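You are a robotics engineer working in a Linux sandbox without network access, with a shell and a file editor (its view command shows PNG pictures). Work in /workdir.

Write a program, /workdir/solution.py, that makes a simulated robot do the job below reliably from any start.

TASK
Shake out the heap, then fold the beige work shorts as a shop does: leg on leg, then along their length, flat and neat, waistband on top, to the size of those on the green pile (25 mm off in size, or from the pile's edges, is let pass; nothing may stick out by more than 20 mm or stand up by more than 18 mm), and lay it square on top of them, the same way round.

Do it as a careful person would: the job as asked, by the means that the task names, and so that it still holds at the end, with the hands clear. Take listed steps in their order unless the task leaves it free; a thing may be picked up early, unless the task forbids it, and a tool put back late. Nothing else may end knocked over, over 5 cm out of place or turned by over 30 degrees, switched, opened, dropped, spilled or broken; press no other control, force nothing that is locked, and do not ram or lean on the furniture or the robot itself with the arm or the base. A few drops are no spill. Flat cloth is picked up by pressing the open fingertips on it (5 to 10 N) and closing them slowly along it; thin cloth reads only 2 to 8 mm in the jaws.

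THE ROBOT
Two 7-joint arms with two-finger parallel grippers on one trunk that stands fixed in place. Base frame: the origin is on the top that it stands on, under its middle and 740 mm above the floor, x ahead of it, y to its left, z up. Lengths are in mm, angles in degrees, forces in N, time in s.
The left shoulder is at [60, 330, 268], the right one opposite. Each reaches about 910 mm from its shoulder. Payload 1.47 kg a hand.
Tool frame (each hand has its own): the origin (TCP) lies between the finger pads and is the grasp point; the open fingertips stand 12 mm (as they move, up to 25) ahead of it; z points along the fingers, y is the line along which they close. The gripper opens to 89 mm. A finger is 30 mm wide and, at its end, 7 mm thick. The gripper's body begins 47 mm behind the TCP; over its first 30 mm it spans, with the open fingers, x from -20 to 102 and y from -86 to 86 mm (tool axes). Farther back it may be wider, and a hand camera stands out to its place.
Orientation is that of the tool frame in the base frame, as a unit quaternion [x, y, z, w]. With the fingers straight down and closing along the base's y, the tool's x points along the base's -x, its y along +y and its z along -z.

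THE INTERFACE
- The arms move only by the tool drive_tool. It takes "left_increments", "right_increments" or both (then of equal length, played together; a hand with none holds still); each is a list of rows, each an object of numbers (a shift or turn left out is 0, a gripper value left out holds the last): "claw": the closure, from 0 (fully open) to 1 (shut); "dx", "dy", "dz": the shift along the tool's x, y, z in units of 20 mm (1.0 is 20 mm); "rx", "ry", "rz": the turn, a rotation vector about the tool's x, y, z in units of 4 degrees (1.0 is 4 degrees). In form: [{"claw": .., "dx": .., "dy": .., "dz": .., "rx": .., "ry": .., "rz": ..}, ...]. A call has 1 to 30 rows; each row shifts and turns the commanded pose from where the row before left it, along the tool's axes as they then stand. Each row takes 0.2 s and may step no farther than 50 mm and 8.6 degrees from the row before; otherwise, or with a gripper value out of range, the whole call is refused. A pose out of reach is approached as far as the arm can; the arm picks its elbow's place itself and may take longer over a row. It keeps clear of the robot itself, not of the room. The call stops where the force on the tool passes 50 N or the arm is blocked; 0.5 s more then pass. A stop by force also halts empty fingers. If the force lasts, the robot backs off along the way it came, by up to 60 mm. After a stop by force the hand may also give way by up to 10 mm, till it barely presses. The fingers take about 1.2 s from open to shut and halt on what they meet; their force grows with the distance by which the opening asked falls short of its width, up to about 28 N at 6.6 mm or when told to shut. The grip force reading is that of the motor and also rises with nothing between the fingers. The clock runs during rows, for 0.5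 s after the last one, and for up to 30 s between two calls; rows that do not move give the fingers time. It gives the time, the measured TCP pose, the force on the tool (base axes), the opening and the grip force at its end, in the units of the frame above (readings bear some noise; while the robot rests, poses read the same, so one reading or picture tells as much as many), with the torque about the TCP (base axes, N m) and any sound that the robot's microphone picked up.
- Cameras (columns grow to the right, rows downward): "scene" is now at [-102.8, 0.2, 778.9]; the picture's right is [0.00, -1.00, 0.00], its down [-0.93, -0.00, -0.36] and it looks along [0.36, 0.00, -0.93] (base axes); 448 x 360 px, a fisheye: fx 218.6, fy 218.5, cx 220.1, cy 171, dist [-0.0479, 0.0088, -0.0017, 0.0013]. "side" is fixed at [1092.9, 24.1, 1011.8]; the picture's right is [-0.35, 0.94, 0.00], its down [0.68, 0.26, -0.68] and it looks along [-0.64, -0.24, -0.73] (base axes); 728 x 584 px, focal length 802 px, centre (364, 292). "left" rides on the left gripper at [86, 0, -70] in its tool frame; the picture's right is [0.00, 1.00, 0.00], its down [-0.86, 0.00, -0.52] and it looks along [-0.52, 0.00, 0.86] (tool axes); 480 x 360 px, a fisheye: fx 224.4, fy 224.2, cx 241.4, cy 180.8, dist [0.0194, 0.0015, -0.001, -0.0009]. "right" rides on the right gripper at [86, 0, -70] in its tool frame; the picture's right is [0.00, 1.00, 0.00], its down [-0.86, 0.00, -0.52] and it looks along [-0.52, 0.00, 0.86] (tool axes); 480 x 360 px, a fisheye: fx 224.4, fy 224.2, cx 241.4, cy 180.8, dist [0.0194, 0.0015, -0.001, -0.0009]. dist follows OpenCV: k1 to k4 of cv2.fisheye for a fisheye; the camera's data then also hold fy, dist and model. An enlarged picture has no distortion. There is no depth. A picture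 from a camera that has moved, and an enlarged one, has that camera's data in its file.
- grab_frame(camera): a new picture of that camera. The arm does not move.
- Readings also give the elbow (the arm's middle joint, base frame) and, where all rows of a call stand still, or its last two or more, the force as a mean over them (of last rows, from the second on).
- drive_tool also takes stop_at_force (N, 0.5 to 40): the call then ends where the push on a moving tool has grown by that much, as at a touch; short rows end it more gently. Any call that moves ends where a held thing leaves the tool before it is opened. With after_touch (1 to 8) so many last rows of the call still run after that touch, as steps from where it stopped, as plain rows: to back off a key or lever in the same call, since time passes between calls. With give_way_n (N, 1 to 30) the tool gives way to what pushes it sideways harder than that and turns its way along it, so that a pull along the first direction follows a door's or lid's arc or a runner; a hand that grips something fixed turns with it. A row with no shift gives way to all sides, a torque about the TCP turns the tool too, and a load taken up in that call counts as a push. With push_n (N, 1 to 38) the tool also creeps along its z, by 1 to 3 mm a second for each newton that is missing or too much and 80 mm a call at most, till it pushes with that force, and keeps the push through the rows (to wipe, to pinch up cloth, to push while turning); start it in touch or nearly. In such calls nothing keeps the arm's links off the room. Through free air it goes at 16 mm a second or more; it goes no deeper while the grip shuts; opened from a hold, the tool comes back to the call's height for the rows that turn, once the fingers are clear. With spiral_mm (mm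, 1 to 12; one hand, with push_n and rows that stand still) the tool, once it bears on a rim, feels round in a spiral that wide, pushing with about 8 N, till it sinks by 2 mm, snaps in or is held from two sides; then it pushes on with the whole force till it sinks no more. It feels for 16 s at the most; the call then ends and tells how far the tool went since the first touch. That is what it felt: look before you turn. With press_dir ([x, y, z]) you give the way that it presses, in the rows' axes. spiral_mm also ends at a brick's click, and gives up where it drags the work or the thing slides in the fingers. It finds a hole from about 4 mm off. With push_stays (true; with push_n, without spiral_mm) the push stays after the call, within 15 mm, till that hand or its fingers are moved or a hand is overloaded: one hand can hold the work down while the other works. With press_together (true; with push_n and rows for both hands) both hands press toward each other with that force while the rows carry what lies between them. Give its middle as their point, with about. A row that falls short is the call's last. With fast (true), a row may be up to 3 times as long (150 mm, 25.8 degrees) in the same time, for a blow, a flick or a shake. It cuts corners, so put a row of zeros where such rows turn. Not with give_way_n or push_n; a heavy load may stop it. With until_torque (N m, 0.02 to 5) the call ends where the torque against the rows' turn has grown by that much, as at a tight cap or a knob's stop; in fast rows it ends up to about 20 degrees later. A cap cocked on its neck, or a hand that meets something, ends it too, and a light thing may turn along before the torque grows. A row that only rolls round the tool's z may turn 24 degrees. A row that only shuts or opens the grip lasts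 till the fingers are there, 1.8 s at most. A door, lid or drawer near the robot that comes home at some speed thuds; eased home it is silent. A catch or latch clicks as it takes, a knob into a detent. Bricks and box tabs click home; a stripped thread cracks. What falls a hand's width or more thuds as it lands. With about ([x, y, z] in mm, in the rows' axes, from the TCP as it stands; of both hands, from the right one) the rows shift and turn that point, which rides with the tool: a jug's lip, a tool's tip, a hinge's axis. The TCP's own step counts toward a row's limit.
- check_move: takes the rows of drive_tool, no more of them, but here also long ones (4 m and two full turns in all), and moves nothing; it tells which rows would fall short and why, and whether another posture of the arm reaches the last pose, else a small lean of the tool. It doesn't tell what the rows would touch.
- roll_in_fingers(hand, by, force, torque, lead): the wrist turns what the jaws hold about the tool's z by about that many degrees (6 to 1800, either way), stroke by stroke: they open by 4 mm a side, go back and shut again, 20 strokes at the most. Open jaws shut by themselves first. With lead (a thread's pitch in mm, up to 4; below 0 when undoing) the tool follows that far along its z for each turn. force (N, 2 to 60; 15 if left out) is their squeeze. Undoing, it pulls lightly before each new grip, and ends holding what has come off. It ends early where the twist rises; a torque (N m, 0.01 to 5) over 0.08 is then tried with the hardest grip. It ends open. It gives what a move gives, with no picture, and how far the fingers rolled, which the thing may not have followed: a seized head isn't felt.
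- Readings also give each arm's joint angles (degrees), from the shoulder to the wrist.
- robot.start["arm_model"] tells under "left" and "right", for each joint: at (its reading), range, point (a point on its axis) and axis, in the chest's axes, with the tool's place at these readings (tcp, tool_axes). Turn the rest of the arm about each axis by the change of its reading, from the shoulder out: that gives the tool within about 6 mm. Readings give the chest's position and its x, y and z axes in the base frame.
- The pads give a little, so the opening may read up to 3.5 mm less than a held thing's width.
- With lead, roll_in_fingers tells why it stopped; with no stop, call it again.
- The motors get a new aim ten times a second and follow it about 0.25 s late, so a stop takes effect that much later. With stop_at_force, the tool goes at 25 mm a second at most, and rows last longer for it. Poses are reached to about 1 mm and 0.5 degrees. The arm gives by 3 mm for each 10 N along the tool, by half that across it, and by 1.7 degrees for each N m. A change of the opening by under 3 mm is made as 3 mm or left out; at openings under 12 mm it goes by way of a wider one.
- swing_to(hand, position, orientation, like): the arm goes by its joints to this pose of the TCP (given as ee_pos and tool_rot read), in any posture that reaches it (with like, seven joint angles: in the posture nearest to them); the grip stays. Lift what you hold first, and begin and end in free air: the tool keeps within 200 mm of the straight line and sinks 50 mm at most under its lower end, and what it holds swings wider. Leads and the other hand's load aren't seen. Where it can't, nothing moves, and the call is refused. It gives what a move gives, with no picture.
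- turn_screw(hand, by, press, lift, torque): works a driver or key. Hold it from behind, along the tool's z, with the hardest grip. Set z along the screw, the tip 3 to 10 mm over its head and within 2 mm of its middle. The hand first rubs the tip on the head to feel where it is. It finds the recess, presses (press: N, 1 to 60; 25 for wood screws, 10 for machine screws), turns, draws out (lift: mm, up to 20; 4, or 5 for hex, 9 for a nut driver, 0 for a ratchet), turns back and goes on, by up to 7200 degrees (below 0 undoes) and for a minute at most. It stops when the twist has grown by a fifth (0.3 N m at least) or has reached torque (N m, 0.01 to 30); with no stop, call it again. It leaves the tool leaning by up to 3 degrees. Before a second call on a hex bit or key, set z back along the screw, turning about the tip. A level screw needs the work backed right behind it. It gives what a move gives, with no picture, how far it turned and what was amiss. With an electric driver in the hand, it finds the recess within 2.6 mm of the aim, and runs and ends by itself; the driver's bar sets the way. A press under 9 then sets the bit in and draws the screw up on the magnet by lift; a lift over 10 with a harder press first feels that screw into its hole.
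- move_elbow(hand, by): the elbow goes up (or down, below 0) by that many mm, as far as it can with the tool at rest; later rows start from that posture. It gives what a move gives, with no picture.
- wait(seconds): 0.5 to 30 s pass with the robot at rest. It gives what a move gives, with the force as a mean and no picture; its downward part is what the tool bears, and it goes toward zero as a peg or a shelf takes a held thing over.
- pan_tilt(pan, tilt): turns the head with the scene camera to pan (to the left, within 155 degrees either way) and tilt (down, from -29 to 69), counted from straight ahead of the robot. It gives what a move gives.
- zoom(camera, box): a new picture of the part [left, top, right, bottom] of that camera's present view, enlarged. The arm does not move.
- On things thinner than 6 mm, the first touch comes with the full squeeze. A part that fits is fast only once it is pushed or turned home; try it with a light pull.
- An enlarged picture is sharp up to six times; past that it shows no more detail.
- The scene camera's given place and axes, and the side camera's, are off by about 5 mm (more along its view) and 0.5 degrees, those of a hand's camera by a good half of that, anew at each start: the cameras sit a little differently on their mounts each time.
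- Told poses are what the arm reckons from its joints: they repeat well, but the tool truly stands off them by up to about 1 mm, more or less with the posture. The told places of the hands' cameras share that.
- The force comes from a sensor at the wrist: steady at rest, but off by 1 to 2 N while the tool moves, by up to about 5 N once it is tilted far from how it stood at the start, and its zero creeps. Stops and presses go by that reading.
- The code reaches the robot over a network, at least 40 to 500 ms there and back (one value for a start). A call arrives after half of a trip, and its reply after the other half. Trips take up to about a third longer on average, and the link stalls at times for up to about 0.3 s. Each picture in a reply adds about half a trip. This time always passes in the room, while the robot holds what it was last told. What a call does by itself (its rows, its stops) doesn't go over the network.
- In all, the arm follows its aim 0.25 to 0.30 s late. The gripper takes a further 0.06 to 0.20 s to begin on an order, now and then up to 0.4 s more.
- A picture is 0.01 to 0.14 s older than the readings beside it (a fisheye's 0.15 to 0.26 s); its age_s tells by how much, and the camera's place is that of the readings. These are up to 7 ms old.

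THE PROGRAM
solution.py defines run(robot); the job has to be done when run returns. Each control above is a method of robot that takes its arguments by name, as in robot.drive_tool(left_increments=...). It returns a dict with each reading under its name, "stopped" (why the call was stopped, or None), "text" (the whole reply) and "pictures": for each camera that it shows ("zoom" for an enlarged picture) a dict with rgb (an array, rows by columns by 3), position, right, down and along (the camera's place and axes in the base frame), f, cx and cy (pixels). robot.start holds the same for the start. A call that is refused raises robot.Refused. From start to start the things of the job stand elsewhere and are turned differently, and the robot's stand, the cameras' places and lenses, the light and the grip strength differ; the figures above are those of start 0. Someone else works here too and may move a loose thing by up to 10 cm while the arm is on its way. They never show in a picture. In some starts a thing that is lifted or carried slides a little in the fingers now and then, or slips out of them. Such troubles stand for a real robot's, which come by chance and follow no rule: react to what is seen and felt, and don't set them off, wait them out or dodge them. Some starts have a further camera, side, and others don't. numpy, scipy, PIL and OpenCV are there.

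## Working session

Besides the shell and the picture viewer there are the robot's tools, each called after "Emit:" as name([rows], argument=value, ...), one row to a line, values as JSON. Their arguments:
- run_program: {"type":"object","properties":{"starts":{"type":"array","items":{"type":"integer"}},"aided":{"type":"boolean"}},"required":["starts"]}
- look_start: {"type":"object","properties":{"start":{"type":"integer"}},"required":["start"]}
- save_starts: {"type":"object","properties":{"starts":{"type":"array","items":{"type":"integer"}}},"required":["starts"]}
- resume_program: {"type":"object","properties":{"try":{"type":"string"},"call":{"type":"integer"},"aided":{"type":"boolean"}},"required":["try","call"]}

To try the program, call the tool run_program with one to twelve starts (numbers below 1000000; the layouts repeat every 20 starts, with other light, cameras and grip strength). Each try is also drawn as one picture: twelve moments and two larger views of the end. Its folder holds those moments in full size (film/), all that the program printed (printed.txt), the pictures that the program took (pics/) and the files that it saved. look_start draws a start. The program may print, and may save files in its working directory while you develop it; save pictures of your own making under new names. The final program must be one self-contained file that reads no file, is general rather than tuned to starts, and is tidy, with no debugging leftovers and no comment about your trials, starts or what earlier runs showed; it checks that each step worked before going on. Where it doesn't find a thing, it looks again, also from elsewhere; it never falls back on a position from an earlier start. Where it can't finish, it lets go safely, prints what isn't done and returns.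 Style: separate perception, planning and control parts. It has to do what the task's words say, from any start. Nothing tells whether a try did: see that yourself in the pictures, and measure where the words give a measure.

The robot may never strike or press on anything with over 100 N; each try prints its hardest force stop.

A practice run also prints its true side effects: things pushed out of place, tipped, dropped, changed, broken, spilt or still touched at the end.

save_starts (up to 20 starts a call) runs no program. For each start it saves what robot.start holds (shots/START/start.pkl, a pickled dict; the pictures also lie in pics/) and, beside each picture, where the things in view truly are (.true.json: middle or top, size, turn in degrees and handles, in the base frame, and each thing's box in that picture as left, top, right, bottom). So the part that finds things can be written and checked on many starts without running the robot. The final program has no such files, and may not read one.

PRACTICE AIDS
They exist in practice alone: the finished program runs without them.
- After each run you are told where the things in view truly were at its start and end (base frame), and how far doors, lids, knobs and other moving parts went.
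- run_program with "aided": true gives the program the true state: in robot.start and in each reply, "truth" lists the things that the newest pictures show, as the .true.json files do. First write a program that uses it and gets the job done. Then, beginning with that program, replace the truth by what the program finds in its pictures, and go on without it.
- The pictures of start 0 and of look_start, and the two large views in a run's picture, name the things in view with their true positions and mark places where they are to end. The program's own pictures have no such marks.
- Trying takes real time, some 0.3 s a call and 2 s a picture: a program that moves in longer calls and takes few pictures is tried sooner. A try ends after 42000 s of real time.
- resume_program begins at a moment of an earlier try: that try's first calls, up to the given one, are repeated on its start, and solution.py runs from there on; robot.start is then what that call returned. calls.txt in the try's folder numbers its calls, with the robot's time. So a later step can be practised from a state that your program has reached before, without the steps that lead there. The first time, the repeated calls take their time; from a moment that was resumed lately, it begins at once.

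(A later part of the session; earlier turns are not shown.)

```bash
cd /workdir; for r in runs/031_* runs/033_*; do if grep -q '^F2' $r/log.txt; then echo "== ${r:5} $(sed -n '/^F2/,/packet/p' $r/log.txt | grep '^t=' | sed -E 's/^t=[0-9.]+ r=[0-9]+ [a-z]+ L\[[^]]*\] F\[[^]]*\] (w[0-9.]+) g[0-9]+ m-?[0-9]+ R\[[^]]*\] F\[[^]]*\] (w[0-9.]+).*/\1,\2/' | grep -E '^w[0-9]\.' | uniq | tr '\n' ' ') $(grep -m1 errors $r/log.txt | sed 's/[a-z]//g')"; fi; done; grep -h 'far ends' runs/033_start{22,32,33,39,41}/log.txt; grep -h -E '^VIEW (2|3) |^first|^second|^span' runs/033_start{22,39}/log.txt | cut -c1-220; python3 dev/v.py 4 .5 runs/033_start22/view0[1-4].png runs/033_start39/view0[1-4].png
```

```text
== 031_start0 w4.8,w4.4 w4.8,w4.0       [-127.2    7.5    0.3    3.7]
== 031_start1 w4.8,w6.5 w4.3,w4.3       [13.   2.  -3.4 -8.1]
== 031_start10 w6.6,w3.9 w6.2,w3.5       [  11.8   -5.6    1.6 -140.5]
== 031_start4 w7.2,w8.4 w6.8,w5.2 w6.8,w4.0 w6.8,w3.6       [ -0.4 -11.1   1.5 -15.8]
== 031_start5 w3.1,w3.6       [  7.4 -39.    7.2 -83.5]
== 031_start7 w6.0,w6.8 w6.0,w4.4 w5.6,w4.0 w6.0,w4.4 w5.6,w4.0 w5.6,w4.4       [ 8.9  5.3 -6.6 18.9]
== 031_start8 w6.4,w4.8 w5.3,w4.4 w5.3,w6.9 w5.3,w3.7       [ 2.3  2.5 -0.2 -5. ]
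== 033_start22 w5.6,w4.0 w4.0,w4.0 w4.0,w3.5        [ 16.7   1.1   0.3 -14.3   0. ] 16.66037183176925
== 033_start23 w4.0,w2.8 w3.6,w2.4 w3.6,w5.2 w3.6,w2.4 w4.0,w2.4        [-3.8  5.9  7.3 18.2  0. ] 18.23072986932226
== 033_start32 w4.1,w3.7        [ 4.5 -3.6  9.1 -6.8  0. ] 9.134447439824726
== 033_start33 w4.8,w10.0 w4.8,w9.5        [ 2.4 -7.2 -4.1  9.1  0. ] 16.33192312167869
== 033_start39 w3.6,w4.1 w3.6,w3.6        [  0.3  -4.    2.3 -10.6   0. ] 10.562152867285874
== 033_start41 w4.1,w6.7 w4.1,w3.7 w4.1,w3.3        [ -3.9   0.2  -1.  -12.1   0. ] 12.266874930050129
far ends [-112.1   10.1]
far ends [ -96.3  -71.8  -56.  -109.8  -98.   -53.4   -2.2]
far ends [-99.6 -60.6 -99.  -86.3 -43.1  -3.9 -60.2]
far ends [ -62.2 -133.8 -102.2   11.3]
far ends [ -62.4  -80.3 -123.1 -104.6]
far ends [-111.6 -108.6   15. ]
first right [ 241.7 -296.5] 103.93673765656393 13.93673765656396 -21.999999999691553 35.0
VIEW 2 survey t=56 -[ 175 -181] w3 a92 -[ 267 -228] w1 a129 -[ 389 -250] w1 a130 -[ 421 -209] w1 a103 -[ 408 -167] w3 a128 h[ 448 -125] w3 a135 A[423   0] w4 a126 -[358  35] w15 a116 B[297  36] w19 a103 -[ 190 -106] w0 a
first right [296.3  25.4] -5.232566383951024 -95.23256638395102 35.0 35.0
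VIEW 3 survey t=107 h[452 237] w1 a90 A[268 -93] w26 a101
second left [278.2 -95.7] -104.06204656082363 left
span 354.0040227301175
span 216.33266731850364
first right [ 239.5 -252.8] 118.54202226551769 28.542022265517677 -15.999999999739018 35.0
VIEW 2 survey t=55 -[ 226 -210] w3 a92 -[ 340 -221] w0 a105 -[ 457 -175] w2 a117 -[ 463 -123] w1 a111 -[459 -76] w4 a125 A[388  58] w2 a127 -[318  58] w5 a110 B[285  40] w11 a87 -[ 224 -141] w5 a125
first right [286.   28.8] 6.932123239111377 -83.0678767608886 35.0 35.0
VIEW 3 survey t=106 -[547  33] w2 a113 h[467 236] w6 a100 -[372 222] w1 a94 A[268 -69] w23 a96
second left [278.2 -73.9] -114.23105866598861 left
span 349.24240258594756
span 214.28323334094947
```

View /workdir/tmp/m.png

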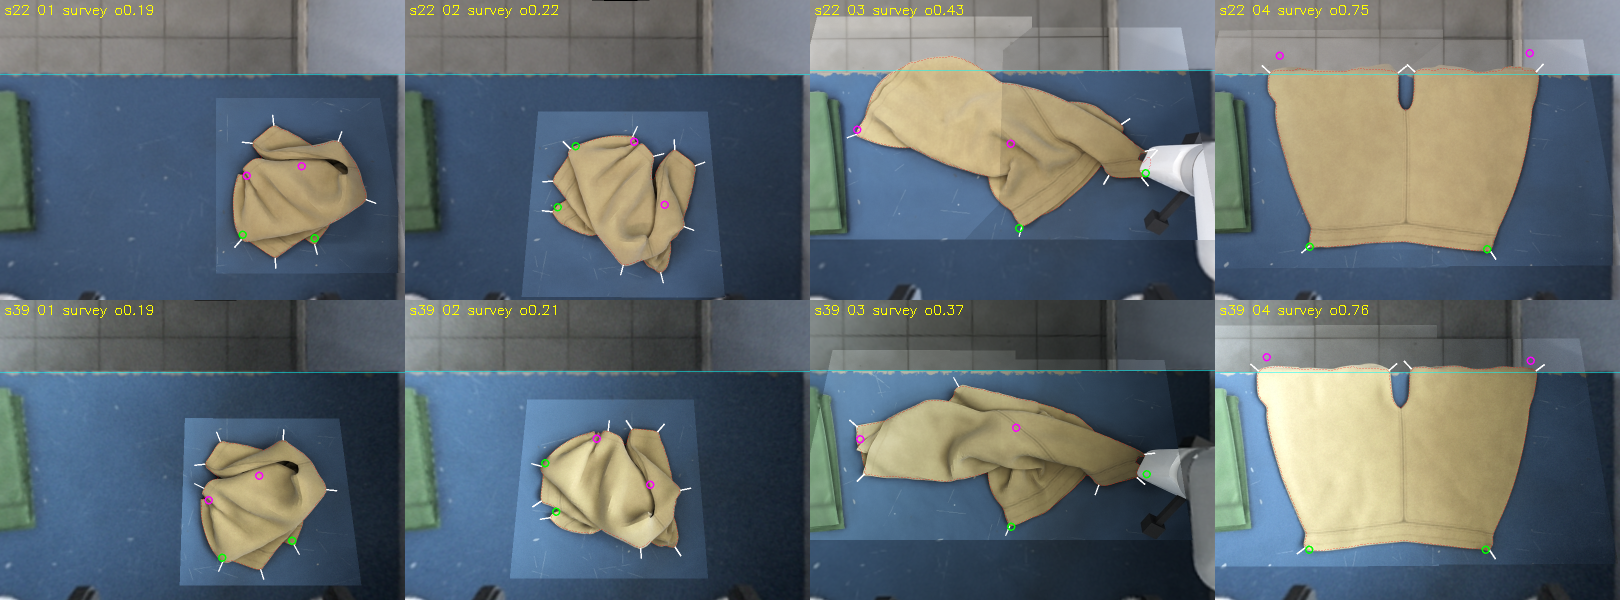

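```bash
cd /workdir/dev; wc -l *.py; cat a_head.py
```

```text
   223 a_head.py
   323 b_see.py
    69 base0.py
    84 base1.py
   160 c_arms.py
    15 cam.py
   140 ctl.py
   487 d_job.py
    16 e.py
    57 kin.py
    56 mock.py
    13 mont.py
    46 see1.py
    12 sh.py
     7 t_guard.py
    12 t_kin.py
    30 v.py
    22 x_cal.py
     4 x_exp.py
    23 x_f1.py
    22 x_f2.py
    24 x_p.py
    24 x_p2.py
    47 z_debug.py
  1916 total
from collections import namedtuple
from contextlib import suppress
from functools import partial

import cv2
import numpy as np
from scipy import ndimage as ndi
from scipy.spatial.distance import cdist
from scipy.spatial.transform import Rotation as Rot

HANDS = ('left', 'right')
BASE = {'left': np.array([60., 330.]), 'right': np.array([60., -330.])}
WALL_Y = -480.
FINGERTIP = 25.
MOST_TWIST = 157.
HAND_OUTLINE = np.array([[0, 86, -60], [0, -86, -60], [115, 25, -70], [115, -25, -70]])
RADII = (50, 8)
SWIVELS = {'left': range(-32, 33, 8), 'right': range(-8, 57, 8), 'stretched': range(-32, 33, 8)}
SEEDS = {'left': [11, -25, 0, 115, 0, 90, 0], 'right': [-60, -40, 55, 110, 32, 96, 0], 'stretched': [30, 15, 0, 80, 0, 90, 0]}


class Setback(Exception):
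    """A step did not go as it should."""


class Refusal(Setback):
    """The robot would not begin a step."""


def other(hand):
    return HANDS[hand == 'left']


def unit(v):
    v = np.asarray(v, float)
    return v / (np.linalg.norm(v, axis=-1, keepdims=True) + 1e-9)


def heading(deg):
    return np.array([np.cos(np.radians(deg)), np.sin(np.radians(deg))])


def bearing(v):
    return np.degrees(np.arctan2(v[1], v[0]))


def left_of(v):
    return np.stack([-v[..., 1], v[..., 0]], -1)


def near_angle(angle, to, period=360.):
    return to + (angle - to + period / 2) % period - period / 2


def pose(xy, z, yaw, lean=(0., 0.)):
    """A hand pose. yaw: where its camera side faces; lean: where the fingers point, in degrees off the plumb line."""
    return np.array([xy[0], xy[1], z, yaw, lean[0], lean[1]], float)


def overhang(lean):
    """From the TCP to the shut fingertips, as seen from above."""
    return FINGERTIP * np.sin(np.radians(np.linalg.norm(lean))) * unit(lean)


def reach(hand, xy, z, yaw, lean=(0., 0.)):
    """The pose with the fingertips over xy, leaning to or from the shoulder as much more as the arm needs to get there."""
    out = np.asarray(xy, float) - BASE[hand]
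    given = np.dot(lean, unit(out))
    extra = np.array(sorted(np.arange(-45., 91 - given), key=abs))
    sin, cos = np.sin(np.radians(given + extra)), np.cos(np.radians(given + extra))
    wrist = np.hypot(np.linalg.norm(out) - (247 + FINGERTIP) * sin - 76 * cos, z - 268 + 247 * cos - 76 * sin)
    strain = np.maximum(0, np.maximum(wrist - 612, 200 - wrist))
    lean = lean + extra[np.argmin(strain)] * unit(out)
    return pose(xy - overhang(lean), z, np.clip(yaw, bearing(out) - MOST_TWIST, bearing(out) + MOST_TWIST), lean)


def rotation(p):
    upright = Rot.from_euler('ZY', [p[3] + 180, 180], degrees=True)
    return Rot.from_rotvec([p[5], -p[4], 0], degrees=True) * upright


def pose_of(position, quaternion, yaw_near):
    turn = Rot.from_quat(quaternion)
    finger = turn.apply([0, 0, 1])
    lean = unit(finger[:2]) * np.degrees(np.arccos(np.clip(-finger[2], -1, 1)))
    side = (Rot.from_rotvec([-lean[1], lean[0], 0], degrees=True) * turn).apply([1, 0, 0])
    return pose(position, position[2], near_angle(bearing(side), yaw_near), lean)


def sample(ways, step, turn):
    """Cuts the hands' waypoints into equally many short steps."""
    paths = {hand: [] for hand in ways}
    for i in range(1, len(next(iter(ways.values())))):
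        legs = {hand: way[i] - way[i - 1] for hand, way in ways.items()}
        n = max(max(np.linalg.norm(d[:3]) / step, (abs(d[3]) + np.linalg.norm(d[4:])) / turn) for d in legs.values())
        n = max(1, int(np.ceil(n)))
        for hand, d in legs.items():
            paths[hand] += [ways[hand][i - 1] + d * k / n for k in range(1, n + 1)]
    return paths


def gap(body, other_body):
    """How far (about mm) two arms are apart."""
    return min(cdist(own, theirs).min() - own_radius - their_radius
               for own, own_radius in zip(body, RADII) for theirs, their_radius in zip(other_body, RADII))


class Chain:
    """One arm's kinematics, to foresee where its elbow goes along a path."""

    def __init__(self, hand, start):
        model, chest = start['arm_model'][hand], np.array(start['chest position'])
        self.hand = hand
        self.points, self.axes = np.array(model['point']) + chest, unit(model['axis'])
        self.zero, self.range = np.array(model['at']), np.array(model['range'])
        self.tcp, self.tool = np.array(model['tcp']) + chest, np.array(model['tool_axes']).T

    def forward(self, q):
        turns = Rot.from_rotvec(self.axes * np.radians(q - self.zero)[:, None]).as_matrix()
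        frame, shift, points, axes = np.eye(3), np.zeros(3), [], []
        for point, axis, turn in zip(self.points, self.axes, turns):
            points.append(frame @ point + shift)
            axes.append(frame @ axis)
            shift, frame = shift + frame @ (point - turn @ point), frame @ turn
        return frame @ self.tcp + shift, frame @ self.tool, np.array(points), np.array(axes)

    def yaw_guess(self, q):
        """The hand's yaw, counted on past half a turn as the last joint is."""
        tcp, tool, _, _ = self.forward(np.r_[q[:6], 0])
        untwisted = pose_of(tcp, Rot.from_matrix(tool).as_quat(), bearing(tcp[:2] - BASE[self.hand]))
        return untwisted[3] + (q[6] if self.hand == 'left' else -q[6])

    def solve(self, q, target, rounds=3, swivel=None):
        """Least joint motion to the target, if asked with the elbow swung that far left. Gives the joints and the miss."""
        goal = rotation(target).as_matrix()
        for _ in range(rounds):
            tcp, tool, points, axes = self.forward(q)
            error = np.r_[(target[:3] - tcp) / 300, Rot.from_matrix(goal @ tool.T).as_rotvec()]
            jac = np.vstack([np.cross(axes, tcp - points).T / 300, axes.T])
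            if swivel is not None:
                line = unit(points[5] - points[1])
                left = unit(np.cross([0, 0, 1], line))
                normal = heading(-swivel) @ [left, np.cross(line, left)]
                error = np.r_[error, normal @ (points[1] - points[3]) / 600]
                jac = np.vstack([jac, np.r_[np.cross(axes[:3], points[3] - points[:3]) @ normal / 600, np.zeros(4)]])
            step = np.degrees(jac.T @ np.linalg.solve(jac @ jac.T + 1e-4 * np.eye(len(jac)), error))
            q = np.clip(q + step * min(1, 20 / (np.abs(step).max() + 1e-9)), *self.range.T)
        return q, 300 * np.linalg.norm(error[:6])

    def body(self, q):
        """Points along the arm's links, from the elbow's housing on, and round its hand."""
        tcp, tool, points, axes = self.forward(q)
        elbow, wrist = points[3], points[5]
        links = [np.linspace(elbow - 70 * axes[3], points[4], 5), np.linspace(elbow, points[4], 5), points[6],
                 np.linspace(points[1], elbow, 4), np.linspace(wrist, tcp - 110 * tool[:, 2], 3), points[1] + 125 * axes[1]]
        return np.vstack(links), tcp + HAND_OUTLINE @ tool.T

    def room(self, q):
        """How far (about mm) this posture is from the wall, the head's pole, the joints' ends and the shoulder's dead point."""
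        links, hand = self.body(q)
        ends = np.minimum(q - self.range[:, 0], self.range[:, 1] - q).min()
        dead_point = np.hypot(np.sin(np.radians(q[1])), np.cos(np.radians(q[2])))
        return min(16 + 120 * dead_point, links[:, 1].min() - 45 - WALL_Y, np.hypot(links[:11, 0], links[:11, 1]).min() - 70,
                   hand[:, 1].min() - WALL_Y - 10, links[5, 2] - 200, 8 * (ends - 3), 5 * (q[3] - 25), 5 * (q[5] + 30))

    def follow(self, q, path):
        """The postures that the arm will take along the path, and the least room among them."""
        postures, least = [q], self.room(q)
        for target in path:
            q, miss = self.solve(q, target)
            if miss > 2:
                q, miss = self.solve(q, target, 8)
            postures.append(q)
            least = min(least, self.room(q), 100 - 20 * miss)
        return postures, least

    def postures(self, target, seed):
        """Elbow-up postures that reach the target, with the elbow at different places."""
        q = np.array(SEEDS[seed], float)
        tcp, tool, _, _ = self.forward(q)
        first = pose_of(tcp, Rot.from_matrix(tool).as_quat(), 0)
        twist = np.clip(first[3] - target[3], -170, 170)
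        q[6] += twist if self.hand == 'right' else -twist
        first[3] -= twist
        swivels = SWIVELS[seed]
        for between in np.linspace(first, target, 12):
            q, _ = self.solve(q, between, 3, np.median(swivels) if seed == 'right' else None)
        return [self.solve(self.solve(q, target, 10, swivel)[0], target)[0] for swivel in swivels]

    def best_posture(self, ways, now=None, stretched=False, other_body=None):
        """The posture to begin these waypoints in, and the least room along them."""
        path = sample({self.hand: np.array([ways[0], *ways])}, 60, 15)[self.hand]
        postures, options = self.postures(ways[0], 'stretched' if stretched else self.hand), []
        if now is not None and np.linalg.norm(self.forward(now)[0] - ways[0][:3]) < 30:
            postures += [self.solve(now + [roll, 0, -roll, 0, 0, 0, 0], ways[0], 10)[0] for roll in (-40, -25, -12, 12, 25, 40)]
        for q in postures:
            room, effort = self.follow(q, path)[1], 0
            if other_body is not None:
                room = min(room, gap(self.body(q), other_body) - 20)
            if now is not None:
                room = min(room, min(self.room(k) for k in np.linspace(now, q, 8)[1:]) + 25)
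                effort = np.abs(q - now)[:3].max()
            options.append((min(room, 60) - .05 * abs(q[4]) - .08 * effort, room, q))
        _, room, q = max(options, key=lambda option: option[0])
        return q, room


def best_pair(chains, ways, stretched):
    """The postures for both arms to begin their waypoints in, so that they keep clear of each other too."""
    paths = sample({hand: np.array(way) for hand, way in ways.items()}, 70, 20)
    options = {hand: [] for hand in HANDS}
    for hand, chain in chains.items():
        for q in chain.postures(ways[hand][0], 'stretched' if hand in stretched else hand):
            postures, room = chain.follow(q, paths[hand])
            options[hand].append((q, room, [chain.body(k) for k in postures]))
    pairs = []
    for left, left_room, left_bodies in options['left']:
        for right, right_room, right_bodies in options['right']:
            rooms = np.minimum([left_room, right_room, min(map(gap, left_bodies, right_bodies)) - 35], 70)
            pairs.append((rooms.min() + .2 * rooms.sum() - .05 * abs(left[4]), {'left': left, 'right': right}, rooms))
    best = max(pairs, key=lambda pair: pair[0])
    log('pair_room', best[2], best[1])
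    return best[1]
```

```bash
cd /workdir/dev; cat b_see.py
```

```text
# ---------------------------------------------------------------- perception

WAIST, HIPS, PILE_TOP = 378., 515., 32.
ORIGIN = np.array([40., -500.])
GRID = np.stack(np.meshgrid(np.arange(760.), np.arange(1260.), indexing='ij'), -1) + ORIGIN
TINTS = {'table': (-.25, .22), 'beige': (.17, -.39), 'green': (-.18, -.3), 'grey': (0, -.02), 'yellow': (.2, -1.5),
         'wood': (.55, -.45)}


def camera_axes(picture):
    return np.array([picture['right'], picture['down'], picture['along']])


def project(picture, xy, z):
    points = np.concatenate([xy, np.full_like(xy[..., :1], z)], -1)
    q = (points - picture['position']) @ camera_axes(picture).T
    if picture.get('model') == 'fisheye':
        radius = np.hypot(q[..., 0], q[..., 1]) + 1e-9
        angle = np.arctan2(radius, q[..., 2])
        scale = angle * np.polyval([*picture['dist'][::-1], 1], angle ** 2) / radius
    else:
        scale = 1 / np.maximum(q[..., 2], 1e-3)
    return np.stack([picture['cx'] + picture['f'] * scale * q[..., 0],
                     picture['cy'] + picture.get('fy', picture['f']) * scale * q[..., 1]], -1)


def plan_view(pictures, z):
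    """The pictures laid on the level z, 1 mm a pixel; later ones cover earlier ones."""
    view = np.zeros((*GRID.shape[:2], 3), np.float32)
    best = np.full(GRID.shape[:2], -1.)
    for i, picture in enumerate(pictures):
        uv = project(picture, GRID, z).astype(np.float32)
        rows, columns = picture['rgb'].shape[:2]
        inside = np.minimum(np.minimum(uv[..., 0], columns - 1 - uv[..., 0]), np.minimum(uv[..., 1], rows - 1 - uv[..., 1]))
        rank = np.where(inside > 1, inside + 1000 * (i > 0), -1)
        warped = cv2.remap(picture['rgb'], uv[..., 0], uv[..., 1], cv2.INTER_CUBIC)
        view[rank > best] = warped[rank > best]
        best = np.maximum(best, rank)
    return view


def at(image, xy):
    """The image's values at these places of the table."""
    index = np.moveaxis(np.asarray(xy) - ORIGIN, -1, 0)
    return ndi.map_coordinates(np.asarray(image, np.float32), index, order=1, mode='nearest')


def sort_colours(view):
    """A mask for each tint, after taking out the colour cast by the blue table. Warm glare counts as beige."""
    smooth = cv2.GaussianBlur(view, (0, 0), 1.2)
    tint = np.log((smooth[..., [0, 2]] + 4) / (smooth[..., 1:2] + 4))
    lit = view.max(-1) > 22
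    table = lit & (tint[..., 1] - tint[..., 0] > .25)
    if table.sum() > 5000:
        tint -= np.clip(np.median(tint[table], 0) - TINTS['table'], -.15, .15) * .7
    red, green, blue = np.moveaxis(smooth, -1, 0)
    tint[(red > 220) & (red > green - 4) & (green > blue + 16) & (blue > 140)] = TINTS['beige']
    weight = np.array([1.5, 1], np.float32)
    nearest = np.argmin([np.linalg.norm((tint - np.float32(t)) * weight, axis=-1) for t in TINTS.values()], 0)
    return {name: lit & (nearest == i) for i, name in enumerate(TINTS)}


def disc(radius):
    return cv2.getStructuringElement(cv2.MORPH_ELLIPSE, (2 * radius + 1,) * 2)


def solid(mask, radius):
    """The mask without its specks and threads."""
    return cv2.morphologyEx(mask.astype(np.uint8), cv2.MORPH_OPEN, disc(radius))


def around(mask, radius):
    return cv2.dilate(solid(mask, 4), disc(radius)) > 0


def largest(mask, within=True):
    mask = cv2.morphologyEx(solid(mask, 3), cv2.MORPH_CLOSE, disc(2))
    labels, count = ndi.label(mask)
    if count == 0:
        return mask > 0
    sizes = ndi.sum(mask & within, labels, np.arange(1, count + 1))
    return ndi.binary_fill_holes(labels == 1 + np.argmax(sizes))


def far_edge(table):
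    """How far ahead the table's top ends."""
    band = (GRID[0, :, 1] > -440) & (GRID[0, :, 1] < 400)
    share = table[:, band].mean(1)
    return GRID[np.flatnonzero(ndi.minimum_filter1d(share, 5) > .1).max(initial=0), 0, 0] + 3


def outline(mask):
    """The mask's rim in steps of 1 mm, counter-clockwise."""
    rim = max(cv2.findContours(mask.astype(np.uint8), cv2.RETR_EXTERNAL, cv2.CHAIN_APPROX_NONE)[0], key=len)
    rim = ndi.gaussian_filter1d(rim[:, 0, ::-1] + ORIGIN, 2, axis=0, mode='wrap')
    if np.sum(rim[:, 0] * np.roll(rim[:, 1], -1) - rim[:, 1] * np.roll(rim[:, 0], -1)) < 0:
        rim = rim[::-1]
    rim = np.vstack([rim, rim[:1]])
    along = np.r_[0, np.cumsum(np.linalg.norm(np.diff(rim, axis=0), axis=1))]
    return np.stack([np.interp(np.arange(along[-1]), along, rim[:, k]) for k in (0, 1)], -1)


class Spot:
    """A place on the outline, and the way from it into the cloth."""

    def __init__(self, tip, inward):
        self.tip, self.inward, self.band = tip, inward, left_of(inward)

    def band_runs_to(self, place):
        self.band = left_of(self.inward) * (1 if left_of(self.inward) @ (place - self.tip) > 0 else -1)


class Corner(Spot):
    def __init__(self, rim, index):
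        near, far = ([rim[(index + sense * np.arange(*span)) % len(rim)] for sense in (1, -1)] for span in ((5, 17), (6, 32)))
        self.edges = [unit(arm[-4:].mean(0) - arm[:4].mean(0)) for arm in near]
        self.angle = np.degrees(np.arccos(np.clip(self.edges[0] @ self.edges[1], -1, 1)))
        inward = unit(unit(far[0].mean(0) - rim[index]) + unit(far[1].mean(0) - rim[index]))
        super().__init__(rim[index] - 2 * inward, inward)
        self.stitches = 0.

    def examine(self, picture):
        """Finds out from an enlargement whether the waistband ends here, and on which side it runs."""
        light = np.log(picture['rgb'].mean(-1, dtype=np.float32) + 8)
        strengths = [self.stitching(picture, light, edge, sense) for edge, sense in zip(self.edges, (1, -1))]
        self.stitches = max(strengths)
        self.band = left_of(self.inward) * (-1 if strengths[0] > strengths[1] else 1)

    def hand(self):
        """The hand on whose side this end of the waistband comes to lie without being turned over."""
        return 'right' if self.band @ left_of(self.inward) > 0 else 'left'

    def merit(self):
        """How much this looks like an end of the waistband."""
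        return min(self.stitches, 30) - max(0, self.angle - 95)

    def stitching(self, picture, light, edge, sense):
        """Over how many mm the waistband's double line of stitches runs beside this edge."""
        along, across = np.meshgrid(np.arange(-6., 44), np.arange(24., 52, .5), indexing='ij')
        best = 0
        for skew in range(-24, 25, 4):
            way = heading(bearing(edge) + skew)
            uv = project(picture, self.tip + along[..., None] * way + across[..., None] * sense * left_of(way), 5)
            strip = ndi.gaussian_filter(ndi.map_coordinates(light, [uv[..., 1], uv[..., 0]], order=1), (3, 1))
            for half in (4, 5, 6):
                outer, first, middle, second, inner = (strip[:, 12 + k * half:44 + k * half] for k in range(-2, 3))
                depth = np.minimum(np.minimum(outer, middle) - first, np.minimum(inner, middle) - second)
                depth = ndi.maximum_filter1d(depth, 3, axis=1)
                best = max(best, np.clip((depth - .004) / .02, 0, 1).sum(0).max())
        return best


def corners(rim):
    ahead, behind = unit(np.roll(rim, -18, 0) - rim), unit(rim - np.roll(rim, 18, 0))
    bend = np.degrees(np.arctan2(np.sum(left_of(behind) * ahead, 1), np.sum(ahead * behind, 1)))
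    peaks = (bend > 35) & (bend == ndi.maximum_filter1d(bend, 41, mode='wrap'))
    return [Corner(rim, i) for i in np.flatnonzero(peaks)]


def box_round(picture, middle, radius):
    """The box in the picture that holds this much of the table round a place."""
    uv = project(picture, middle + radius * np.array([[1., 1], [1, -1], [-1, 1], [-1, -1]]), 5)
    rows, columns = picture['rgb'].shape[:2]
    low = np.clip(uv.min(0), 0, [columns - 30, rows - 30])
    return np.r_[low, np.clip(uv.max(0), low + 30, [columns, rows])].round().astype(int).tolist()


def tiles(picture, points, size=430):
    """Boxes in the picture whose enlargements cover these places of the table."""
    low, high = points.min(0) - 25, points.max(0) + 25
    cuts = [np.linspace(a, b, 1 + int(np.ceil((b - a) / size))) for a, b in zip(low, high)]
    rows, columns = picture['rgb'].shape[:2]
    for xs in zip(cuts[0], cuts[0][1:]):
        for ys in zip(cuts[1], cuts[1][1:]):
            uv = project(picture, np.array([[x, y] for x in xs for y in ys]), 5)
            box = np.clip([uv.min(0) - 3, uv.max(0) + 3], 0, [columns, rows])
            if (box[1] - box[0]).min() > 20:
                yield box.ravel().round().astype(int).tolist()


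class Scene:
    """The shorts, as one look from above shows them at that level."""

    def __init__(self, pictures, level=10):
        self.view = plan_view(pictures, level)
        self.colours = sort_colours(self.view)
        self.edge = far_edge(self.colours['table'])
        beige = self.colours['beige'] | (self.view.min(-1) > 215) & around(self.colours['beige'], 18)
        beige &= ~around(self.colours['yellow'], 12)
        self.cloth = largest(beige, GRID[..., 0] < self.edge - 10)
        self.points = GRID[self.cloth]
        if len(self.points) < 10000:
            raise Setback('the shorts are not in sight')
        self.rim = outline(self.cloth)
        self.corners = corners(self.rim)

    def thick_spot(self, near):
        """The spot on the outline, near this place, that has plenty of cloth behind it."""
        depth = ndi.distance_transform_edt(self.cloth)
        inner = GRID[depth >= min(45, depth.max())]
        middle = inner[np.argmin(np.linalg.norm(inner - near, axis=1))]
        tip = self.rim[np.argmin(np.linalg.norm(self.rim - middle, axis=1))]
        return Spot(tip, unit(middle - tip))


class Frame:
    """Axes on the table: along the shorts from the waist to the hems, and across them to the left."""

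    def __init__(self, origin, angle):
        self.origin, self.angle = origin, angle
        self.axes = np.array([heading(angle), heading(angle + 90)])

    def local(self, xy):
        return (xy - self.origin) @ self.axes.T

    def place(self, along, across):
        return self.origin + np.array([along, across]) @ self.axes

    def sides(self, rim, stations):
        """How far to the left the outline's right and left edges are, at these distances from the waist."""
        local = self.local(rim)
        cuts = [local[np.abs(local[:, 0] - along) < 2, 1] for along in stations]
        return np.array([(cut.min(), cut.max()) if len(cut) else (0, 0) for cut in cuts]).T

    def extent(self, rim):
        """The outline's near, right, far and left bounds."""
        return np.percentile(self.local(rim), [1, 99], axis=0).ravel()

    def edge_spot(self, rim, along, side):
        """The place on the outline's left (1) or right (-1) edge, so far from the waist."""
        before, here, after = self.sides(rim, (along - 15, along, along + 15))[int(side > 0)]
        edge = unit(self.place(along + 15, after) - self.place(along - 15, before))
        return Spot(self.place(along, here), -side * left_of(edge))


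def square_to_right_edge(rim):
    """The frame of folded shorts: at their near end, on their straight right edge."""
    counts = []
    for angle in np.arange(-30, 30.1, .5):
        across = rim @ heading(angle + 90)
        counts.append((np.clip(1 - (across - np.percentile(across, 3)) / 6, 0, 1).sum(), angle))
    angle = max(counts)[1]
    local = Frame(np.zeros(2), angle).local(rim)
    right = np.percentile(local[:, 1], 8)
    near = np.percentile(local[(local[:, 1] > right + 25) & (local[:, 1] < right + 150), 0], 20)
    return Frame(Frame(np.zeros(2), angle).place(near, right), angle)


class Pile:
    def __init__(self, pictures):
        self.view = plan_view(pictures, PILE_TOP)
        green = largest(sort_colours(self.view)['green'])
        if green.sum() < 30000:
            raise Setback('the green pile is not in sight')
        self.points, self.rim = GRID[green], outline(green)
        self.frame = square_to_right_edge(self.rim)
        self.extent = self.frame.extent(self.rim)

    def beyond(self, xy):
        """How far these places are outside the pile's bounds."""
        local = self.frame.local(xy)
        return np.maximum(self.extent[:2] - local, local - self.extent[2:]).max(-1)


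class Packet(Scene):
    """The folded shorts on the pile."""

    def __init__(self, pile, pictures):
        super().__init__(pictures, PILE_TOP + 15)
        self.extent = pile.frame.extent(self.rim)
        errors = self.extent - pile.extent
        strayed = pile.beyond(GRID[largest(self.colours['green'])]).max(initial=0)
        self.misfit = max(*np.abs(errors), *np.abs(errors[2:] - errors[:2]), strayed)
        self.errors = np.r_[errors, strayed]  # debug


def mirror_frame(scene, left, right):
    """The frame on the middle of the waist about which the outline is most alike, and how far its halves differ."""
    rim = scene.rim[scene.rim[:, 0] < scene.edge - 15][::3]
    distance = ndi.distance_transform_edt(scene.cloth) + ndi.distance_transform_edt(~scene.cloth)
    options = []
    for turn in np.arange(-6, 6.1, .5):
        angle = bearing(left - right) - 90 + turn
        for shift in range(-12, 13, 2):
            frame = Frame((left + right) / 2 + shift * heading(angle + 90), angle)
            mirrored = frame.origin + (frame.local(rim) * [1, -1]) @ frame.axes
            misses = at(distance, mirrored) * (mirrored[:, 0] < scene.edge - 15)
            options.append((misses.mean(), np.percentile(misses, 95), frame))
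    _, miss, frame = min(options, key=lambda option: option[0])
    return frame, miss


class Lay:
    """The shorts as they lie after being drawn onto the table by the waistband, whose ends were let go at these places."""

    def __init__(self, scene, ends):
        self.scene = scene
        self.corners = {hand: min(scene.corners, key=lambda corner: np.linalg.norm(corner.tip - ends[hand])) for hand in HANDS}
        for hand, corner in self.corners.items():
            corner.band_runs_to(ends[other(hand)])
        left, right = (self.corners[hand].tip for hand in HANDS)
        self.waist = np.linalg.norm(left - right)
        self.frame, self.lopsided = mirror_frame(scene, left, right)
        self.hips = np.ptp(self.frame.sides(scene.rim, [250]))
        log('lay', left, right, self.waist, self.frame.origin, self.frame.angle, self.lopsided, self.hips)

    def shows_both_ends(self):
        return WAIST - 30 - 20 * (self.hips > HIPS - 25) < self.waist < WAIST + 25

    def is_flat(self):
        return abs(self.waist - WAIST) < 25 and self.lopsided < 14 and self.hips > HIPS - 20

    def halving_error(self, halved):
        """How far the outline of the halved shorts is from that of this lay's left half."""
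        length = min(440, self.frame.local(np.array([self.scene.edge - 25, self.frame.origin[1] + 140]))[0])
        stations = np.arange(40, length, 20)
        right, left = self.frame.sides(halved.rim, stations)
        wanted = self.frame.sides(self.scene.rim, stations)[1]
        near = self.frame.extent(halved.rim)[0]
        log('half right', right.round(), 'left', (left - wanted).round(), 'near', near)
        return max(np.abs(left - wanted).max(), -right.min(), np.abs(right[stations < 240]).max(), -near)
```

```bash
cd /workdir/dev; cat c_arms.py
```

```text
# ---------------------------------------------------------------- control

SWING_Z = 150.


class Arms:
    def __init__(self, robot):
        self.robot, self.state = robot, robot.start
        self.chains = {hand: Chain(hand, robot.start) for hand in HANDS}
        self.holding, self.stretched = set(), set()

    def read(self, hand, name):
        return np.array(self.state[f'{hand}_{name}'], float)

    def pose(self, hand, yaw_near=None):
        if yaw_near is None:
            yaw_near = self.chains[hand].yaw_guess(self.read(hand, 'joint angles'))
        return pose_of(self.read(hand, 'ee_pos'), self.read(hand, 'tool_rot'), yaw_near)

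    def tip(self, hand):
        now = self.pose(hand)
        return now[:2] + overhang(now[4:])

    def span(self):
        return np.linalg.norm(self.tip('left') - self.tip('right'))

    def call(self, name, **arguments):
        try:
            self.state = getattr(self.robot, name)(**arguments)
        except self.robot.Refused as refusal:
            raise Refusal(f'{name} was refused: {refusal}')
        return self.state['stopped']

    def check_hold(self):
        empty = {hand for hand in self.holding if self.read(hand, 'width') < .6}
        if empty:
            self.holding -= empty
            raise Setback(f'the {min(empty)} hand has lost the shorts')

    def rows(self, hand, path):
        place, turn, rows = self.read(hand, 'ee_pos'), Rot.from_quat(self.read(hand, 'tool_rot')), []
        for target in path:
            shift = turn.inv().apply(target[:3] - place) / 20
            spin = (turn.inv() * rotation(target)).as_rotvec(degrees=True) / 4
            rows.append(dict(zip(('dx', 'dy', 'dz', 'rx', 'ry', 'rz'), map(float, (*shift, *spin)))))
            place, turn = target[:3], rotation(target)
        return rows

    def move(self, goals, step=45., room=2., **options):
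        """Straight legs through each hand's waypoints, played together. True if a touch that was asked for ended it."""
        paths = sample({hand: np.vstack([self.pose(hand), ways]) for hand, ways in goals.items()}, step, 8)
        for first in range(0, len(next(iter(paths.values()))), 30):
            parts = {hand: path[first:first + 30] for hand, path in paths.items()}
            for hand, part in parts.items():
                self.make_room(hand, part, room)
            rows = {f'{hand}_increments': self.rows(hand, part) for hand, part in parts.items()}
            stopped = self.call('drive_tool', **rows, **options)
            self.check_hold()
            if stopped and 'stop_at_force' in options and 'as was asked' in stopped:
                return True
            if stopped:
                raise Setback(stopped)
            for hand, part in parts.items():
                if np.linalg.norm(part[-1][:3] - self.read(hand, 'ee_pos')) > 15:
                    raise Setback(f'the {hand} arm fell short')
        return False

    def make_room(self, hand, path, wanted):
        """Takes another posture first, if high enough for that, where the present one lacks room along this path."""
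        chain, joints = self.chains[hand], self.read(hand, 'joint angles')
        room = chain.follow(joints, sample({hand: np.array([self.pose(hand), *path])}, 45, 10)[hand])[1]
        if room < min(wanted, chain.room(joints) - 5):
            ways = [self.pose(hand), *path]
            better = self.foresee(hand, ways)[1]
            log('make_room', hand, room, better)
            if better > max(room + 10, -10) and ways[0][2] > SWING_Z:
                with suppress(Refusal):
                    return self.swing(hand, ways)
            if room < -10:
                raise Setback(f'the {hand} arm has no room for its move')

    def foresee(self, hand, ways, others_joints=None):
        """The posture to begin these waypoints in and the least room along them, with the other arm at rest."""
        if others_joints is None:
            others_joints = self.read(other(hand), 'joint angles')
        body = self.chains[other(hand)].body(others_joints)
        return self.chains[hand].best_posture(ways, self.read(hand, 'joint angles'), hand in self.stretched, body)

    def swing(self, hand, ways, joints=None):
        if joints is None:
            joints, _ = self.foresee(hand, ways)
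        stopped = self.call('swing_to', hand=hand, position=ways[0][:3].tolist(),
                            orientation=rotation(ways[0]).as_quat().tolist(), like=joints.tolist())
        if stopped:
            raise Setback(stopped)
        self.check_hold()

    def begin(self, hand, ways, joints=None):
        """Goes through free air to the first waypoint, in the posture that suits all of them."""
        self.rise([hand])
        try:
            self.swing(hand, ways, joints)
        except Refusal:
            log('refused', hand, ways[0])
            middle = (self.pose(hand) + ways[0]) / 2
            out = middle[:2] - BASE[hand]
            self.swing(hand, [reach(hand, BASE[hand] + unit(out) * max(np.linalg.norm(out), 430), 380, middle[3])])
            try:
                self.swing(hand, ways, joints)
            except Refusal:
                self.move({hand: ways[:1]}, room=15)

    def begin_both(self, ways):
        postures = best_pair(self.chains, ways, self.stretched)
        for hand in HANDS[::-1]:
            self.begin(hand, ways[hand], postures[hand])

    def jaws(self, openings):
        self.call('drive_tool', **{f'{hand}_increments': [{'claw': float(1 - mm / 89)}] for hand, mm in openings.items()})

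    def pinch(self, grips, force=7):
        """Presses the open fingertips on the cloth and closes them along it."""
        self.jaws({grip.hand: grip.bite.opening for grip in grips})
        self.move({grip.hand: grip.approach()[1:] for grip in grips})
        rows = {}
        for grip in grips:
            opening, sweep = grip.bite.opening, grip.bite.sweep
            shift = sweep * np.sign(grip.spot.inward @ heading(grip.yaw - 90)) / 160
            closing = [{'claw': float(1 - mm / 89), 'dy': float(shift)} for mm in np.linspace(opening, 12, 9)[1:]]
            rows[f'{grip.hand}_increments'] = [{'claw': 1 - opening / 89}] * 4 + closing + [{'claw': 1.}]
        self.call('drive_tool', push_n=force, **rows)
        self.move({grip.hand: [self.pose(grip.hand) + [0, 0, 8, 0, 0, 0]] for grip in grips})
        hands = [grip.hand for grip in grips]
        self.tighten(hands)
        self.holding |= {hand for hand in hands if self.read(hand, 'width') > 1}

    def tighten(self, hands):
        """Jaws that have halted before their full squeeze are eased and shut again."""
        for _ in range(3):
            weak = [hand for hand in hands if self.read(hand, 'grasp_force') < 14]
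            if not weak:
                return
            self.jaws({hand: self.read(hand, 'width') + 3 for hand in weak})
            self.jaws({hand: 0 for hand in weak})

    def release(self, hands, opening=40):
        """Opens the jaws and draws the fingers back out of the cloth."""
        self.holding -= set(hands)
        self.jaws({hand: opening for hand in hands})
        if low := self.below(hands, SWING_Z):
            self.move({hand: [p - np.r_[rotation(p).apply([0, 0, 70]), 0, 0, 0]] for hand, p in low.items()}, 20, -np.inf)

    def rise(self, hands, z=SWING_Z):
        if low := self.below(hands, z - 10):
            self.move({hand: [reach(hand, p[:2], z, p[3])] for hand, p in low.items()}, room=-np.inf)

    def below(self, hands, z):
        return {hand: self.pose(hand) for hand in hands if self.pose(hand)[2] < z}
```

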